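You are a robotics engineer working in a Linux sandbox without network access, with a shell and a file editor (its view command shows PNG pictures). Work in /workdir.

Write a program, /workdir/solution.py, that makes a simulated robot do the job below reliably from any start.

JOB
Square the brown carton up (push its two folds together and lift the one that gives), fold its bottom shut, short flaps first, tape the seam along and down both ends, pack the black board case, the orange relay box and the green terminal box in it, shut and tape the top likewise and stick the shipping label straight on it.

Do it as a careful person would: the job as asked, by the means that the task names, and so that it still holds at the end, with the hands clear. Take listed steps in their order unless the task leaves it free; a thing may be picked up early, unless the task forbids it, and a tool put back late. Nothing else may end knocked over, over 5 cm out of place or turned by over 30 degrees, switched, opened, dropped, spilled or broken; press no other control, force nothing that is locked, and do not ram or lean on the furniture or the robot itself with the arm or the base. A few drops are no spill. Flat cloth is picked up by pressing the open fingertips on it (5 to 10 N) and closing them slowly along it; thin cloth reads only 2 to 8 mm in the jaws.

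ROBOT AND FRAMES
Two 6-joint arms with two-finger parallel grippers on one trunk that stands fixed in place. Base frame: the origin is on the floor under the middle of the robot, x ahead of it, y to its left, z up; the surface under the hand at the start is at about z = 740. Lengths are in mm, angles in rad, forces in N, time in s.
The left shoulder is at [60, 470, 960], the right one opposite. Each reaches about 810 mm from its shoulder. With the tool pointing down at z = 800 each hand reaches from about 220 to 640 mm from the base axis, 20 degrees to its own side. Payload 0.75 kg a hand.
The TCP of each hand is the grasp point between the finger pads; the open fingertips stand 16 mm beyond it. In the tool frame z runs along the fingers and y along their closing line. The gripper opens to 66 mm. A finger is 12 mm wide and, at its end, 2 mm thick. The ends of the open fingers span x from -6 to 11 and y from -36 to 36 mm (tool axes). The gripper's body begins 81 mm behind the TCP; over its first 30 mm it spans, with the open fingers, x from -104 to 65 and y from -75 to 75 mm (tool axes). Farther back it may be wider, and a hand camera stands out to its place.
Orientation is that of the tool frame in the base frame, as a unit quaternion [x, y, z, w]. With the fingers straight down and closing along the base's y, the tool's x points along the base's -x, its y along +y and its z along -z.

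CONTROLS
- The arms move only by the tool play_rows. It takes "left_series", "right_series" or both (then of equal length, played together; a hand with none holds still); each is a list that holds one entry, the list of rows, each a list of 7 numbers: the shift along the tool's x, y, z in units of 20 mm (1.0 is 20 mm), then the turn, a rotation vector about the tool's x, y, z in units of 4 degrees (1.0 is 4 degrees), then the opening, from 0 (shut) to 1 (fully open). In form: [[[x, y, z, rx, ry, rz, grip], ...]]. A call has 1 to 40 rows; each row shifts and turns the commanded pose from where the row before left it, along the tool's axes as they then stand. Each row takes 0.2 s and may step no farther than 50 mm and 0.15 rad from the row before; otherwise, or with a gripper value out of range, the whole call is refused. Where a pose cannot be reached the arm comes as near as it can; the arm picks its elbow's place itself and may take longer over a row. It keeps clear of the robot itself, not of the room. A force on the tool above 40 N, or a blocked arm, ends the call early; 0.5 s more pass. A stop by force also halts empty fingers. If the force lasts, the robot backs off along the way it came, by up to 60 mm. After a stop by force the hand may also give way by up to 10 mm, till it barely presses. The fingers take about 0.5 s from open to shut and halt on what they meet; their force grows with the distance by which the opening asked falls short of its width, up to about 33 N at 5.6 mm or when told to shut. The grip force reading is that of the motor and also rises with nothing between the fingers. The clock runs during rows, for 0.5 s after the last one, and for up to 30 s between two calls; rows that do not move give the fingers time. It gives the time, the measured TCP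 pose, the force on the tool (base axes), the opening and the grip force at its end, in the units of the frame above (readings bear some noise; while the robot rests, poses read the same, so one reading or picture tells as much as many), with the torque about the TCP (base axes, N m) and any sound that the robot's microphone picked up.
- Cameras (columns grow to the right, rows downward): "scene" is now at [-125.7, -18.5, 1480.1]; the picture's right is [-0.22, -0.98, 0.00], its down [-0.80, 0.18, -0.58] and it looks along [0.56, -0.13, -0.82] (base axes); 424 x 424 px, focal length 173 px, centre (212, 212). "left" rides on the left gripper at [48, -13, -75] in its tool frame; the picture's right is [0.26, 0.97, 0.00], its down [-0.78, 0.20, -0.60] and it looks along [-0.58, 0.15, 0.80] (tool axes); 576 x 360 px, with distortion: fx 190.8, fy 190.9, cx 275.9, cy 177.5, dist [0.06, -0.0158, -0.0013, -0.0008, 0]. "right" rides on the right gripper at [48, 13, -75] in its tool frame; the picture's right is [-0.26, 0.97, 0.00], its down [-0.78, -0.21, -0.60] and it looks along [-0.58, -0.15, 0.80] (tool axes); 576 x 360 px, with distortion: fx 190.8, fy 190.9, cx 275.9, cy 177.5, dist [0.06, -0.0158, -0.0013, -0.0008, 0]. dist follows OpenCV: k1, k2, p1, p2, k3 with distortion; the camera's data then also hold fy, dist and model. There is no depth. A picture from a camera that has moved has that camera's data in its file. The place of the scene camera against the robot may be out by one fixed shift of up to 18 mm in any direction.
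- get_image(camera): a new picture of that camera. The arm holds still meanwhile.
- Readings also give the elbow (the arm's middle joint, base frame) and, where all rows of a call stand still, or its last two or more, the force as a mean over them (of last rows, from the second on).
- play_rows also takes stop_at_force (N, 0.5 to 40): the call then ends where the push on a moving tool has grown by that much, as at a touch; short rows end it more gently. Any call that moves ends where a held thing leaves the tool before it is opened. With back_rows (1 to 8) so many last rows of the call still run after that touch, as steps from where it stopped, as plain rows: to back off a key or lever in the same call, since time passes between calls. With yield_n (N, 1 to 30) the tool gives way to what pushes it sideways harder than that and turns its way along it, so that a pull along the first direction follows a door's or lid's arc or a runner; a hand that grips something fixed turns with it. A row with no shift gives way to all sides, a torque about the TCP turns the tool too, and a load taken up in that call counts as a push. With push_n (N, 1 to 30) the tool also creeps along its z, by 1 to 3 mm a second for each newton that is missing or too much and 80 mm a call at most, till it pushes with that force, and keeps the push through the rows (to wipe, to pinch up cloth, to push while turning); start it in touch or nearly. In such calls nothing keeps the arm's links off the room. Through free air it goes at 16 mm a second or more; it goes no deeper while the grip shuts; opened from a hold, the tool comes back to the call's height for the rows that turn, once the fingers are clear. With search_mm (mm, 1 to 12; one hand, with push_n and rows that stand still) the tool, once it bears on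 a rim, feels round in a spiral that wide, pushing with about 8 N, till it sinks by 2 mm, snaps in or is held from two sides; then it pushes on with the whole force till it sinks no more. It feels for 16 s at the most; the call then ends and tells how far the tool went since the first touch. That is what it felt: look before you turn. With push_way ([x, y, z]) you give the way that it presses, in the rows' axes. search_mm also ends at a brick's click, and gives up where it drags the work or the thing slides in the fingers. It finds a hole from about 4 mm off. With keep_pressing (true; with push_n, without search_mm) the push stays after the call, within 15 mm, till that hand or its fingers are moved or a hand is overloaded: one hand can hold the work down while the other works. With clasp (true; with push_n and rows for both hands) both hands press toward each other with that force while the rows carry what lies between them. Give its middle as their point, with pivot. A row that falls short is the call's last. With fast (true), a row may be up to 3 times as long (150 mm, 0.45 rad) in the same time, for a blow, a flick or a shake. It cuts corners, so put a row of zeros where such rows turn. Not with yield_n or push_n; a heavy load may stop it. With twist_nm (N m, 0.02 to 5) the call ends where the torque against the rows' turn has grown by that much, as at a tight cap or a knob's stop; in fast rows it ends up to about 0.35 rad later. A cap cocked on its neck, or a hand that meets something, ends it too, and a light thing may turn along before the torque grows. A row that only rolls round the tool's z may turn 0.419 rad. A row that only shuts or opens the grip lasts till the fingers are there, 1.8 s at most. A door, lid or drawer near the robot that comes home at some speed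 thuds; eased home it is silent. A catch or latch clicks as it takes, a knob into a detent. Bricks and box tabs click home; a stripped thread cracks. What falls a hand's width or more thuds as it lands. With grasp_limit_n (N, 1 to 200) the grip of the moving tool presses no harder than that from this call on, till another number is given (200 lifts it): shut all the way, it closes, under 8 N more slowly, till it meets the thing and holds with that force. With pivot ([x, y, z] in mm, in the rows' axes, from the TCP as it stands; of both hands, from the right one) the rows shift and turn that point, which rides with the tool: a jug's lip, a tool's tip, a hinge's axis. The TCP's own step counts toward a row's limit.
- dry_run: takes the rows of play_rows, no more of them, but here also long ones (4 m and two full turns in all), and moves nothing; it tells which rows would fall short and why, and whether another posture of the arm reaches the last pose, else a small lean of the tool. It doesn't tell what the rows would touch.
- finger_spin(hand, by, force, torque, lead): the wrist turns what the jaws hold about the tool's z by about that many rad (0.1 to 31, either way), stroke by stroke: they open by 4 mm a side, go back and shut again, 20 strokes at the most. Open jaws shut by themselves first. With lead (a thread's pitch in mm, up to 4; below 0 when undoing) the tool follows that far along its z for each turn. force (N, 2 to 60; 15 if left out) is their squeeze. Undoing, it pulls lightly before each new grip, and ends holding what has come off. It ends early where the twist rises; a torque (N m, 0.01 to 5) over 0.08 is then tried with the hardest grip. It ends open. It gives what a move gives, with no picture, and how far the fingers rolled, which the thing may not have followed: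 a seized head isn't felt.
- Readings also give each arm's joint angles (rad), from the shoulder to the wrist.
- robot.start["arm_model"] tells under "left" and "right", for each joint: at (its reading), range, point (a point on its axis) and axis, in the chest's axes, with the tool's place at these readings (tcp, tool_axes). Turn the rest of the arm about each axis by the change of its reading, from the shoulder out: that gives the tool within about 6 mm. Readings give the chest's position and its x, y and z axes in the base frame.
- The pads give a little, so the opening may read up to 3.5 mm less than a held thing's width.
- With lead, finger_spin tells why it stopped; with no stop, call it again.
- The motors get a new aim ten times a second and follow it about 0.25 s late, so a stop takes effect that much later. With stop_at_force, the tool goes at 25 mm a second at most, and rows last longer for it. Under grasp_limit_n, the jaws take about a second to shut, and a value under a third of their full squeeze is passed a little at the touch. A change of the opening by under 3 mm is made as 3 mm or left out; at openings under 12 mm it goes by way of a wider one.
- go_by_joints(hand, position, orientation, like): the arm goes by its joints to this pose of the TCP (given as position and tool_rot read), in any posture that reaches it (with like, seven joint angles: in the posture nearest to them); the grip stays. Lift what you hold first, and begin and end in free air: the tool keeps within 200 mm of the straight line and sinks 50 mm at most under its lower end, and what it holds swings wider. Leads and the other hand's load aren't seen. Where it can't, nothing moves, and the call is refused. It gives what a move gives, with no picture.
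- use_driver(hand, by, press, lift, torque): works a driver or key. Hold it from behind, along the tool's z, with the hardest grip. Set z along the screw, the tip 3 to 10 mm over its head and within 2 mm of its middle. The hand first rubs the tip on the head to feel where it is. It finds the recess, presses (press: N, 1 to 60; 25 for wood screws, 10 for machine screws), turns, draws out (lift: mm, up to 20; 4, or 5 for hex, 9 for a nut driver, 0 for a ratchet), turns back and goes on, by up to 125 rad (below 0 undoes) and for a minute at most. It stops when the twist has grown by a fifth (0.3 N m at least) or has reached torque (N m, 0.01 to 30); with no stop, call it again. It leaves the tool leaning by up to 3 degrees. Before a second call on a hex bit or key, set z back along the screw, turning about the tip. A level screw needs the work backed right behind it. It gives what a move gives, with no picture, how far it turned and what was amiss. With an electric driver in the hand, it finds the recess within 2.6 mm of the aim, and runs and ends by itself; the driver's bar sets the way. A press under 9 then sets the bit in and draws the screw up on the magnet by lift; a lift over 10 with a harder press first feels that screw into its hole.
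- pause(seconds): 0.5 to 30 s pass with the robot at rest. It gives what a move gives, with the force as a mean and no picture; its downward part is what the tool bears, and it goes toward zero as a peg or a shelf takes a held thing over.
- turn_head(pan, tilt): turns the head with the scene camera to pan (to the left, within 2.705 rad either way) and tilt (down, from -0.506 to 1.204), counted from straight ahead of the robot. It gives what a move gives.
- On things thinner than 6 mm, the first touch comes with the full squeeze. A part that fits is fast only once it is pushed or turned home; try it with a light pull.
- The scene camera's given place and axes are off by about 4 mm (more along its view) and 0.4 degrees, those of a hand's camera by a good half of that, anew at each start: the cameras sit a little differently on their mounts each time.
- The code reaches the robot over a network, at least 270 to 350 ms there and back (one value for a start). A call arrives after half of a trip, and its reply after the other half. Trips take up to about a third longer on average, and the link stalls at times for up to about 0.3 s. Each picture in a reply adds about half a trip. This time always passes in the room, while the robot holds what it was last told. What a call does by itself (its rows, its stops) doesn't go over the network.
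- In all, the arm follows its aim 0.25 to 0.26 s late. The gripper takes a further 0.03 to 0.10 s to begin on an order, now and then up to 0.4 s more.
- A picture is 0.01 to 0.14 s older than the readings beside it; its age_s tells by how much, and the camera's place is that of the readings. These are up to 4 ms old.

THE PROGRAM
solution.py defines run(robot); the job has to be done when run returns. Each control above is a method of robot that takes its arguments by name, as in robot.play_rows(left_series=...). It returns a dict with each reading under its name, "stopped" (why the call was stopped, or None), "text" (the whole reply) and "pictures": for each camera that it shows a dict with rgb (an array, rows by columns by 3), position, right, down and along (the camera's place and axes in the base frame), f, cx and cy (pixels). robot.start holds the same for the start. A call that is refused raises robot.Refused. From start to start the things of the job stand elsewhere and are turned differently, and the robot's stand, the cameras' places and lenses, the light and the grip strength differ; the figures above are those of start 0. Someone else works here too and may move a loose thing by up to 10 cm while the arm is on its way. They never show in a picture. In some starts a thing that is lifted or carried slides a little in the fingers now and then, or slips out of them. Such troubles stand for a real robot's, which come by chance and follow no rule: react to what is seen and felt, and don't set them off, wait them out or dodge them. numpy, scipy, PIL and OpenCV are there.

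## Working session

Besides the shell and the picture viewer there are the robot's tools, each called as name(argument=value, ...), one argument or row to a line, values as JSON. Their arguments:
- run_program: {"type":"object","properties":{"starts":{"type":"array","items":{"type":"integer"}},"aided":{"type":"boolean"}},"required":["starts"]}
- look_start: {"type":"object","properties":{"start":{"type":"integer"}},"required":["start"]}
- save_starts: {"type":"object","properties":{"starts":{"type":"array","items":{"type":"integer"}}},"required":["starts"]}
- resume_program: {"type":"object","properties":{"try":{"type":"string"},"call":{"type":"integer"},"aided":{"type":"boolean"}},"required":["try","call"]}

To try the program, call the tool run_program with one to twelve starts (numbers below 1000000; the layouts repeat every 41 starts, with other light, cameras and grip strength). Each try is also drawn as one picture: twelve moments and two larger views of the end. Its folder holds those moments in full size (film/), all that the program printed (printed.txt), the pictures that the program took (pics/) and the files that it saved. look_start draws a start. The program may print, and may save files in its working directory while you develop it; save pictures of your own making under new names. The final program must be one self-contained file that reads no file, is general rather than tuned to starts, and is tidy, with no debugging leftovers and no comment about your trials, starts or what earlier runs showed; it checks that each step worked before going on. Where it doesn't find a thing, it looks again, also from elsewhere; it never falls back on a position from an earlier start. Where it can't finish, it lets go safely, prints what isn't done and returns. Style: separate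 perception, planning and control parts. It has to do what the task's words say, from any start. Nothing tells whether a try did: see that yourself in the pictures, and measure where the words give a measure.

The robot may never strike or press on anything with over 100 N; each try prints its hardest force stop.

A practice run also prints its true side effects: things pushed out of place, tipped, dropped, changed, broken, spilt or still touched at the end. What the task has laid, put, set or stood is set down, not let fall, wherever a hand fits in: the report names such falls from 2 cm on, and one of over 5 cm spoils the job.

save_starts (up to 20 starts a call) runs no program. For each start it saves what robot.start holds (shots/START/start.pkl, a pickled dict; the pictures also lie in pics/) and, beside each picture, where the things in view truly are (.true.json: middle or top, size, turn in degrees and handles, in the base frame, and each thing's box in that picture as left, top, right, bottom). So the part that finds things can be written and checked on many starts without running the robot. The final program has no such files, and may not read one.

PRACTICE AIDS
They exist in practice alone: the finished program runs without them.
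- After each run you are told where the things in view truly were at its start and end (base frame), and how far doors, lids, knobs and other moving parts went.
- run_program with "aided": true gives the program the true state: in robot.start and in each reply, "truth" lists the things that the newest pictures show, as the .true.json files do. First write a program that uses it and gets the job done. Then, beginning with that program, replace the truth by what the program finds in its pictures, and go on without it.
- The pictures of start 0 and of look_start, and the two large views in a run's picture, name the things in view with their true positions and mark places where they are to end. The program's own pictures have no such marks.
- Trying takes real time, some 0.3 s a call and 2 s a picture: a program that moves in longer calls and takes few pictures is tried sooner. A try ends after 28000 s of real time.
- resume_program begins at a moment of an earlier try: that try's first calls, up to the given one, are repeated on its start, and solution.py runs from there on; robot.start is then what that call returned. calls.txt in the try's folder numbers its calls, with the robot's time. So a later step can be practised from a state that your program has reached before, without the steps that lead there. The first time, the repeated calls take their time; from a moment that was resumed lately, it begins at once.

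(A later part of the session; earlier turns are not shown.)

```bash
cd /workdir && ls && cat src/ORDER && wc -l src/*.py && cat src/job.py
```

```text
__pycache__
cal
exp
lc
lg
lgg
mk
pics
runs
shots
solution.py
src
src_old
start0
tr
v
head geo carton things body vision see plan moves layout control eyes hands job
    31 src/body.py
    60 src/carton.py
   171 src/control.py
   169 src/dev.py
    90 src/eyes.py
   154 src/geo.py
    69 src/hands.py
    10 src/head.py
   533 src/job.py
   304 src/layout.py
   492 src/moves.py
   229 src/plan.py
   163 src/see.py
    66 src/things.py
   236 src/vision.py
  2777 total
# ---------------------------------------------------------------- control: the job
class Job:
    """The steps of the job. Each looks first, so that it can be tried again from whatever state a failure has left."""

    def __init__(self, robot):
        self.rig, self.world = Rig(robot), World()
        self.eyes, self.hands = Eyes(self.rig, self.world), Hands(self.rig, self.world)
        self.left, self.right = self.rig.arms.values()
        self.layout = None
        self.gun_home = self.gun_rest = None       # where the gun belongs, and where it rests while the job lasts
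        self.gun_roll = 0
        self.fold_rise = 2.0                       # how far above the right fold's crease to aim; lower, the carton tilts as a whole
        self.rise = 0.0                            # how much higher than thought the roller has felt the carton's top to be
        self.taken_from = None                     # where the box in a hand came from
        self.label_turn = None                     # the left hand's turn on the label while it holds that

    def steps(self):
        return ([("find the carton and learn the arms", self.calibrate), ("find the other things", self.survey),
                 ("square the carton up", self.square_up), ("stand it bottom up", self.stand_up),
                 ("fold its bottom shut", self.shut), ("tape its bottom", self.tape), ("turn it over", self.turn_over),
                 ("open it wide", self.open_wide)] + [(f"pack the {name}", functools.partial(self.pack, name)) for name in BOXES]
                + [("fold its top shut", self.shut), ("tape its top", self.tape), ("put the tape gun back", self.put_gun_back),
                   ("stick the label on", self.stick_label), ("clear the hands", lambda: self.hands.park(*HANDS))])

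    def run(self):
        steps = self.steps()
        for index, (_, step) in enumerate(steps):
            try:
                self.persist(step, "right", "left")
            except Trouble:
                return print("Not done:", "; ".join(what for what, _ in steps[index:]))
        print("The carton is packed, taped and labelled.")

    def persist(self, action, *hands, tries=4):
        """Try an action till it works; after each failure these hands let go and withdraw, one that holds the carton last."""
        for left in reversed(range(tries)):
            try:
                return action()
            except Trouble as trouble:
                print("Trouble:", trouble)
                hands = sorted(hands, key=lambda hand: self.rig.arms[hand].holds(BOARD))
                for way_out, hand in itertools.chain(*(((self.unload, hand), (self.hands.back_off, hand)) for hand in hands),
                                                     ((self.hands.park, hand) for hand in hands)):
                    with contextlib.suppress(Trouble):
                        way_out(hand)
                if not left:
                    raise

    def unload(self, hand):
        """Set down what a hand still holds."""
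        shape, grip = self.world.loads.get(hand, (None, None))
        if shape is GUN and self.right.gap > 12:
            for rise in (90, 40, 0):
                with contextlib.suppress(Trouble):
                    self.rig.move(right=(self.right.target.shifted(rise * Z), GUN_WEIGHT), pace=8)
                    return self.lay_gun_down()
        elif isinstance(shape, Box) and self.rig.arms[hand].holds(shape.size[1]):
            self.rig.move(**{hand: self.rig.arms[hand].target.shifted(50 * Z)}, pace=10)
            self.set_box_down(hand, shape, self.taken_from)

    # ---- looking for things
    def find(self, name, spot, hands):
        """Look till spot(view) has found it: with the scene camera, again with these hands out of the way, then with theirs."""
        if spot(self.rig.look("scene")):
            return
        self.hands.park(*hands)
        if spot(self.rig.look("scene")):
            return
        for hand in hands:
            for aside in (0, 250, 450):
                middle = vec(450, -100 - SENSE[hand] * aside, BENCH)
                if (self.hands.point_camera(hand, middle + lattice((-130, 130, 2), (-130, 130, 2), (0, 0, 1)), middle + vec(-60, 0, 330))
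                        and spot(self.rig.look(hand))):
                    return self.hands.park(hand)
            self.hands.park(hand)
        raise Trouble(f"the {name} is not to be seen")

    def idle(self):
        """The hands that neither hold nor press anything."""
        return [hand for hand, arm in self.rig.arms.items()
                if not (hand in self.world.loads or arm.push.any() or arm.gap > arm.opening + 1)]

    def find_thing(self, shape):
        self.find(shape.name, lambda view: self.eyes.thing(view, shape), self.idle())
        return self.world.places[shape]

    def find_box(self, name):
        """Find a box, and give the shape in which it lies. A lost one may lie any way up, which only a close look tells."""
        if box := self.world.box(name):
            with contextlib.suppress(Trouble):
                self.find_thing(box)
                return box
            del self.world.places[box]
        self.find(name, lambda view: self.eyes.thing(view, *BOXES[name]), self.idle())
        box = self.world.box(name)
        pose = self.world.places[box]
        for hand in sorted(self.idle(), key=lambda hand: SENSE[hand] * (pose.p[1] + 60)):
            if self.hands.point_camera(hand, pose @ points_on(box.hull), pose @ (210 * Z)):
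                seen = self.eyes.thing(self.rig.look(hand), *BOXES[name])
                self.hands.park(hand)
                if seen:
                    break
        return self.world.box(name)

    def find_carton(self, *guesses, give=5.0):
        guesses = guesses or [self.world.carton]
        self.world.carton = guesses[0]
        self.find("carton", lambda view: self.eyes.carton(view, guesses, give), self.idle())
        return self.world.carton

    def find_lying(self, likeliest):
        return self.find_carton(likeliest, *(likeliest.but(angle=angle) for angle in (30, 2, 60, 80, 15, 45, 100)), give=8)

    def find_flaps(self):
        """Find the standing carton, whose upper flaps have sprung back as far as they have been folded."""
        carton = sprung(self.world.carton)
        front, right, _, left = carton.upper
        return self.find_carton(carton, *(carton.but(upper=(front, right, back, left)) for back in (5, 48) if front > 40))

    def aim(self, planner, look):
        """Go to where a plan begins and look again, till what it is for is seen where the plan has it. Gives the plan."""
        plan = planner()
        for _ in range(4):
            self.hands.approach(plan)
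            look()
            plan = planner()
            if all(self.rig.arms[hand].target.near(course(plan, hand)[0][0], 20, 12) for hand in HANDS if hand in plan[0]):
                return plan
        raise Trouble("a thing does not stay in its place")

    def aim_at(self, shape, hand, planner):
        return self.aim(lambda: planner(self.world.places[shape]), lambda: self.eyes.closely(shape, hand) or self.find_thing(shape))

    def aim_at_carton(self, planner):
        return self.aim(lambda: planner(self.world.carton), self.find_carton)

    def calibrate(self):
        self.hands.park(*HANDS)
        self.find("flat carton", self.eyes.flat_carton, HANDS)
        views = self.eyes.views(["scene"], Carton)
        for hand in HANDS:
            for q in calibration_postures(hand, self.world.carton, self.hands.obstacles(hand)):
                self.hands.travel(hand, q, margin=50, rest=1)
                views += self.eyes.views([hand], Carton)
            self.hands.park(hand)
        self.eyes.calibrate(views)

    def survey(self):
        self.find_carton()
        for shape in [FEEDER, GUN] + [shapes[0] for shapes in reversed(BOXES.values())]:
            self.find_thing(shape)
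        self.hands.park(*HANDS)
        self.eyes.bench()
        self.layout = Layout(self.world)

    # ---- small things
    def pick_box(self, hand, box, grip):
        """Take a box with that grip, or the same from its other end if it has been turned."""
        first = self.world.places[box]

        def planner(pose):
            self.taken_from = pose @ Pose(R=rot(Z, 180 * int(pose.R[:, 0] @ first.R[:, 0] < 0)))
            if pose.gap(first)[0] > 12 and grasp_merit(hand, self.taken_from @ grip, self.world.blocks(box)) < -0.5:
                raise Trouble(f"the {box.name} is out of the {hand} hand's reach")
            return plan_picking(hand, box, self.taken_from, grip)

        self.hands.perform(self.aim_at(box, hand, planner))
        self.world.loads[hand] = box, grip
        del self.world.places[box]

    def set_box_down(self, hand, box, goal):
        self.hands.run(plan_placing(hand, box, goal, self.world.loads[hand][1]))
        del self.world.loads[hand]
        self.world.places[box] = goal

    def nudge(self, box):
        pose, (plan, goal) = self.world.places[box], self.layout.choose_nudge(box)
        self.hands.approach(plan)
        if self.find_thing(box).gap(pose)[0] < 10:
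            self.hands.perform(plan[1:])
            self.world.places[box] = goal
        self.hands.park(*self.idle())

    def move_box(self, name, choose_move, good):
        """Move a box, from hand to hand if need be, till its place is good. Gives its shape."""
        for _ in range(6):
            box = self.find_box(name)
            pose = self.world.places[box]
            if good(box, pose):
                return box
            if not pick_merit(box, pose, self.world.blocks(box) + self.layout.fixed):
                self.nudge(box)
                continue
            move = choose_move(box)
            if move is None:
                break
            hand, grip, goal = move
            self.pick_box(hand, box, grip)
            self.set_box_down(hand, box, goal)
            self.hands.park(hand)
        raise Trouble(f"there is no good place for the {name}")

    def make_room(self, cloud):
        """Move the gun and the boxes out of a cloud of points."""
        if room_for(GUN, self.find_thing(GUN), cloud) < 12:
            self.slide_gun(self.layout.choose_gun_rest(self.world.places[GUN], np.vstack([cloud, self.layout.taken])))
        for name in sorted(filter(self.world.box, BOXES), key=lambda name: -self.world.places[self.world.box(name)].p[1]):
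            self.persist(lambda: self.move_box(name, lambda box: self.layout.choose_parking(box, cloud),
                                               lambda box, pose: room_for(box, pose, cloud) > 10), *HANDS, tries=3)

    def grasp_gun(self, planner):
        """The plan for a move of the gun, with the hand at its beginning."""
        plan = self.aim_at(GUN, "right", planner)
        self.gun_home = self.gun_home or self.world.places[GUN]
        return plan

    def slide_gun(self, goal):
        for _ in range(3):
            if self.find_thing(GUN).near(goal, 15, 6):
                return
            self.hands.perform(self.grasp_gun(lambda gun: plan_gun_sliding(gun, goal)))
            self.world.places[GUN] = goal
            self.hands.park("right")
        raise Trouble("the tape gun does not slide to its place")

    def take_gun(self):
        self.slide_gun(self.layout.choose_gun_rest(self.find_thing(GUN), self.layout.taken))
        self.gun_roll, _ = choose_gun_roll(self.world.places[GUN], self.world.carton)
        plan = self.grasp_gun(lambda gun: plan_gun_grasp(gun, self.gun_roll) + plan_gun_lifting(gun, self.world.carton))
        self.hands.perform(plan[:-2])
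        self.gun_rest = self.world.places.pop(GUN)
        self.world.loads["right"] = GUN, GUN_GRIP
        self.hands.perform(plan[-2:])

    def lay_gun_down(self):
        self.hands.perform(plan_gun_laying(self.gun_rest, self.world.carton, self.gun_roll))
        del self.world.loads["right"]
        self.world.places[GUN] = self.gun_rest

    def put_gun_back(self):
        self.slide_gun(self.gun_home)

    # ---- the carton
    def drag(self):
        """Drag the flat carton to where it can be squared."""
        for _ in range(8):
            flat = self.find_carton()
            if self.layout.suits(flat):
                return self.make_room(squaring_sweep(flat, self.layout.work))
            plan, goal = self.layout.choose_drag(flat)
            self.make_room(low(sweep(plan), shifting_sweep(flat, flat.place, goal.place)))
            self.hands.approach(plan)
            if self.find_carton().pose.gap(flat.pose)[0] < 15:
                self.hands.perform(plan[1:])
                self.world.carton = goal
            self.hands.park(*HANDS)
        raise Trouble("the flat carton does not come to its place")

    def square_up(self):
        def planner(carton):
            if carton.angle < 10 and not self.layout.suits(carton):
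                raise Trouble("the flat carton has been moved")
            return Squaring(carton).plan()

        if self.find_lying(self.world.carton).angle < 10:
            self.drag()
        if self.world.carton.angle < 76:
            self.aim_at_carton(planner)
            self.hands.perform(Squaring(self.world.carton).feeling())
            self.push_folds(Squaring(self.world.carton, self.right.miss[2] + self.fold_rise))
            self.hands.park("left")
            self.find_lying(squared(self.world.carton))
        if abs(self.world.carton.angle - 90) > 14:
            raise Trouble(f"the carton's corner stands at {self.world.carton.angle:.0f} degrees")

    def push_folds(self, squaring):
        def excess():
            """How much farther apart than planned the hands are."""
            return self.left.pose.gap(self.right.pose)[0] - self.left.target.gap(self.right.target)[0]

        self.hands.perform(squaring.gripping())
        before = excess()
        if before < -20:
            self.fold_rise = max(self.fold_rise - 1.5, -1)
            raise Trouble("a fingertip has missed its fold")
        self.hands.perform(squaring.opening())
        if not -20 < excess() - before < 7:
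            self.fold_rise = min(self.fold_rise + 1.2, 4.5)
            self.hands.perform(squaring.giving_up())
            raise Trouble("the carton does not give")
        self.hands.perform(squaring.finishing())

    def stand_up(self):
        carton = self.world.carton
        standing = carton.but(place=self.layout.work, stance=BOTTOM_UP)
        if self.find_carton(carton, standing).stance == LYING:
            self.hands.perform(self.aim_at_carton(lambda lying: plan_standing(lying, standing)))
            if self.find_carton(standing, carton).stance == LYING:
                raise Trouble("the carton still lies")

    def bring_carton(self, place, *pinch):
        """Bring the standing carton to a place by its back flap; it is left held with that pinch."""
        taken = pinch
        for _ in range(7):
            carton = self.find_carton()
            goal = carton.but(place=place)
            if not self.right.holds(BOARD):
                taken = choose_pinch(carton, goal, pinch)
                self.hands.perform(self.aim_at_carton(lambda carton: plan_pinching(carton, *taken)))
            elif not carton.pose.near(goal.pose, 12, 4):
                self.hands.perform(plan_shifting(carton, self.right.target, goal))
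                self.world.carton = goal
            elif taken != pinch:
                self.hands.back_off("right")
            else:
                return carton
        raise Trouble("the carton does not come to its place")

    def shut(self):
        """Fold the upper flaps in, the short ones first; the left hand is left pressing the long ones down."""
        def folded(**flaps):
            upper = dict(zip(("front", "right", "back", "left"), self.world.carton.upper)) | flaps
            return self.find_carton(self.world.carton.but(angle=90, upper=tuple(upper.values())), give=2)

        if self.find_flaps().upper[BACK] > 35:
            return self.hold_shut()
        pinch = (25, 52, 1) if self.world.carton.stance == BOTTOM_UP else (20, 45, -1)
        self.fold_left_flap(self.bring_carton(self.layout.work, *pinch))
        self.hands.run(plan_right_flap(folded(left=92, back=0), self.left.target))
        self.fold_front_flap(folded(right=80, back=34))
        self.hands.run(plan_back_flap(folded(front=90, right=90, back=15)))
        self.hands.back_off("right", 90)
        folded(back=90)
        self.check_shut()

    def fold_left_flap(self, held):
        carton, plan = pulled_square(held), plan_straddling(held, self.right.target)
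        self.hands.approach(plan + plan_left_flap(carton))
        self.hands.perform(plan[1:])
        self.hands.perform(plan_left_flap(carton, self.left.miss @ carton.pose.R[:, 1]))
        self.hands.back_off("right", 50)

    def fold_front_flap(self, carton):
        """If the flap meets the edge of a short one, the hands are pushed apart; pushing on would wedge a finger."""
        plan = plan_front_flap(carton, self.left.target)
        self.hands.approach(plan)
        self.hands.perform(plan[1:3])
        if carton.stance == BOTTOM_UP and (self.left.miss - self.right.miss) @ carton.pose.R[:, 1] > 3:
            raise Trouble("the front flap jams")
        self.hands.perform(plan[3:])
        if not self.gap_covered():
            raise Trouble("the front flap is not down")

    def carry(self, place):
        """Carry the shut carton to a place."""
        self.hands.park(*HANDS)
        self.hands.perform(self.aim_at_carton(lambda carton: plan_carrying(carton, carton.but(place=place))))
        self.hands.park(*HANDS)
        self.find_carton(self.world.carton.but(place=place), self.world.carton)

    def carry_back(self):
        """Carry the shut carton back to the place for the work if it has been pushed away."""
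        if not self.world.carton.pose.near(self.world.carton.but(place=self.layout.work).pose, 30, 8):
            self.carry(self.layout.work)

    def hold_shut(self):
        self.carry_back()
        self.hands.perform(self.aim_at_carton(plan_holding))
        self.check_shut()

    def gap_covered(self):
        """Whether the front flap is seen to cover the gap between the short ones."""
        gap = self.world.carton.top @ lattice((-16, 24, 5), (-55, -35, 3), (0, 0, 1))
        return not self.eyes.share("scene", gap, "lit card", Carton) < 0.5

    def check_shut(self):
        if abs(self.left.miss[2]) > 15 or not self.gap_covered():
            raise Trouble("the flaps do not lie flat")

    def tape(self):
        """Tape the seam, and once more if the tape shows gaps."""
        for _ in range(2):
            self.lay_strips()
            cover = self.tape_cover()
            if cover > 0.9:
                return
        if cover < 0.6:
            raise Trouble("the tape does not cover the seam and both ends")

    def lay_strips(self):
        if not self.left.push.any():
            self.find_flaps()
            self.hold_shut()
        self.persist(self.take_gun, "right", tries=3)
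        self.find_carton(self.world.carton.but(upper=SHUT_FLAPS), give=2)
        for way, legs in tape_strokes():
            if way:
                self.rise = 0.0
                self.roll([way])
            else:
                self.hands.back_off("left", 75)
                self.hands.run(plan_steadying(self.find_carton(give=2), *BESIDE_GUN))
            if legs:
                self.make_stroke(legs, afresh=bool(way))
        self.hands.back_off("left", 75)
        self.lay_gun_down()

    def roll(self, legs):
        """Take the roller through some legs. Where it presses on the top, the soft arm tells how high that is."""
        for leg in legs:
            self.hands.perform(plan_rolling(self.world.carton, self.world.loads["right"][1], [leg], self.rise, -self.left.push[2]))
            if self.right.push[2] < -4:
                self.rise = np.clip(self.rise + 0.7 * self.right.miss[2], -9, 4)

    def make_stroke(self, legs, afresh):
        """Make a stroke with the gun, afresh or without setting it down anew; and again if no tape is heard to come off the roll."""
        for _ in range(3):
            if afresh:
                self.eyes.gun_grip()
                carton = self.world.carton
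                if not (self.eyes.carton(self.rig.look("scene"), [carton], 2) and self.world.carton.pose.near(carton.pose, 25, 8)):
                    raise Trouble("the carton has slipped away")
                self.roll([legs[0][:1]])
                self.rig.settle("right")
            self.rig.heard = ""
            self.roll(legs if afresh else legs[2:])
            if "rip" in self.rig.heard:
                return
            self.roll([legs[0][:1]])
            afresh = True
        raise Trouble("the tape does not take")

    def tape_cover(self):
        """The least share that the tape is seen to cover of the seam and of either end."""
        carton = self.find_carton(give=2)
        seam, *ends = tape_spots(carton)
        shares = [1.0, self.eyes.share("scene", seam, "tape", Carton)]
        for hand, spots in zip(HANDS, ends):
            if self.hands.point_camera(hand, spots, carton.top @ vec(240 * SENSE[hand], 0, 40)):
                shares.append(self.eyes.share(hand, spots, "tape", Carton))
        return np.nanmin(shares)

    def turn_over(self):
        if self.find_stance() == BOTTOM_UP:
            self.carry_back()
            self.make_room(turning_sweep(self.world.carton))
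            self.hands.perform(self.aim_at_carton(lambda carton: plan_turning(carton, turned_over(carton))))
            self.world.carton = turned_over(self.world.carton)
            if self.find_stance() == BOTTOM_UP:
                raise Trouble("the carton has not turned over")

    def find_stance(self):
        """Which way up the carton with the taped bottom stands. Its outline is the same either way, but the tape tells."""
        self.hands.park(*HANDS)
        bottom_up = self.find_carton().but(stance=BOTTOM_UP, upper=SHUT_FLAPS)
        taped = self.eyes.share("scene", tape_spots(bottom_up)[0], "lit tape", Carton)
        if taped > 0.5:
            self.world.carton = bottom_up
        elif taped < 0.2 and self.world.carton.stance == BOTTOM_UP:
            self.world.carton = bottom_up.but(stance=UPRIGHT, upper=OPEN_FLAPS)
        return self.world.carton.stance

    def open_wide(self):
        """Bend the front flap out, and bring the carton to where the right hand can reach into it."""
        self.hands.park("left")
        if self.find_carton().upper[FRONT] > -15:
            self.hands.run(plan_splaying(self.bring_carton(self.layout.work, -30, 25, -1)))
            self.world.carton = self.world.carton.but(upper=(SPLAYED, 0, 0, 0))
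            self.hands.park("left")
        if self.bring_carton(self.layout.pack, -30, 25, -1).upper[FRONT] > -15:
            raise Trouble("the front flap does not stay out")
        self.hands.back_off("right")

    def pack(self, name):
        def packing(box, pose):
            return choose_packing_grip(box, pose, self.world.blocks(box) + self.layout.fixed)

        if self.find_carton().pose.gap(self.world.carton.but(place=self.layout.pack).pose)[0] > 30:
            self.open_wide()
        if not self.world.box(name) and self.is_packed(name):
            return
        box = self.move_box(name, self.layout.choose_handing, lambda box, pose: packing(box, pose)[1] > 3)
        grip = packing(box, self.world.places[box])[0]
        self.pick_box("right", box, grip)
        self.hands.perform(self.aim_at_carton(lambda carton: plan_packing(carton, box, grip)))
        del self.world.loads["right"]
        if not self.is_packed(name) and self.eyes.thing(self.rig.look("scene"), *BOXES[name]):
            raise Trouble(f"the {name} is not in the carton")

    def is_packed(self, name):
        """Whether the right hand's camera shows a box's paint in the carton."""
        inside = self.world.carton.pose @ lattice((-102, 102, 52), (-68, 68, 35), (-18, -18, 1))
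        seen = (self.hands.point_camera("right", inside[::37], self.world.carton.top @ (200 * Z))
                and self.eyes.share("right", inside, BOXES[name][0].paint) > 0.02)
        self.hands.park("right")
        return seen

    def stick_label(self):
        if not self.label_cover() > 0.4:
            if self.label_turn is None:
                self.label_turn = self.take_label()
            self.world.loads["left"] = LABEL, label_grip(15, self.label_turn)
            self.hands.perform(self.aim_at_carton(lambda carton: plan_label_laying(label_goal(carton), self.label_turn)))
            del self.world.loads["left"]
            self.label_turn = None
        self.hands.run(plan_steadying(self.world.carton, *BESIDE_LABEL))
        self.hands.run(plan_label_pressing(label_goal(self.world.carton)))
        self.hands.back_off("left")
        if self.label_cover() < 0.6:
            raise Trouble("the label is not on the carton")

    def take_label(self):
        """Make room for the left hand at the feeder, and draw the label from it. Gives the hand's turn on it."""
        feeder, place = self.find_thing(FEEDER), self.layout.choose_label_place(self.world.carton)
        if place is not self.world.carton.place:
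            self.carry(place)
        carton = self.world.carton
        turn, _ = choose_label_turn(feeder, carton)
        plan = self.aim(lambda: plan_label_taking(self.world.places[FEEDER], turn) + plan_label_laying(label_goal(carton), turn),
                        lambda: self.find_thing(FEEDER))
        self.hands.perform(plan[:len(plan_label_taking(feeder, turn))])
        if self.eyes.share("left", self.left.pose @ label_grip(15, turn).inv() @ label_spots(0.4), "print") < 0.2:
            raise Trouble("there is no label in the fingers")
        return turn

    def label_cover(self):
        """The share of the label's place on the carton that shows it."""
        self.hands.park(*HANDS)
        return self.eyes.share("scene", label_goal(self.find_carton()) @ label_spots(0.75), "print", Carton)


def run(robot):
    Job(robot).run()
```

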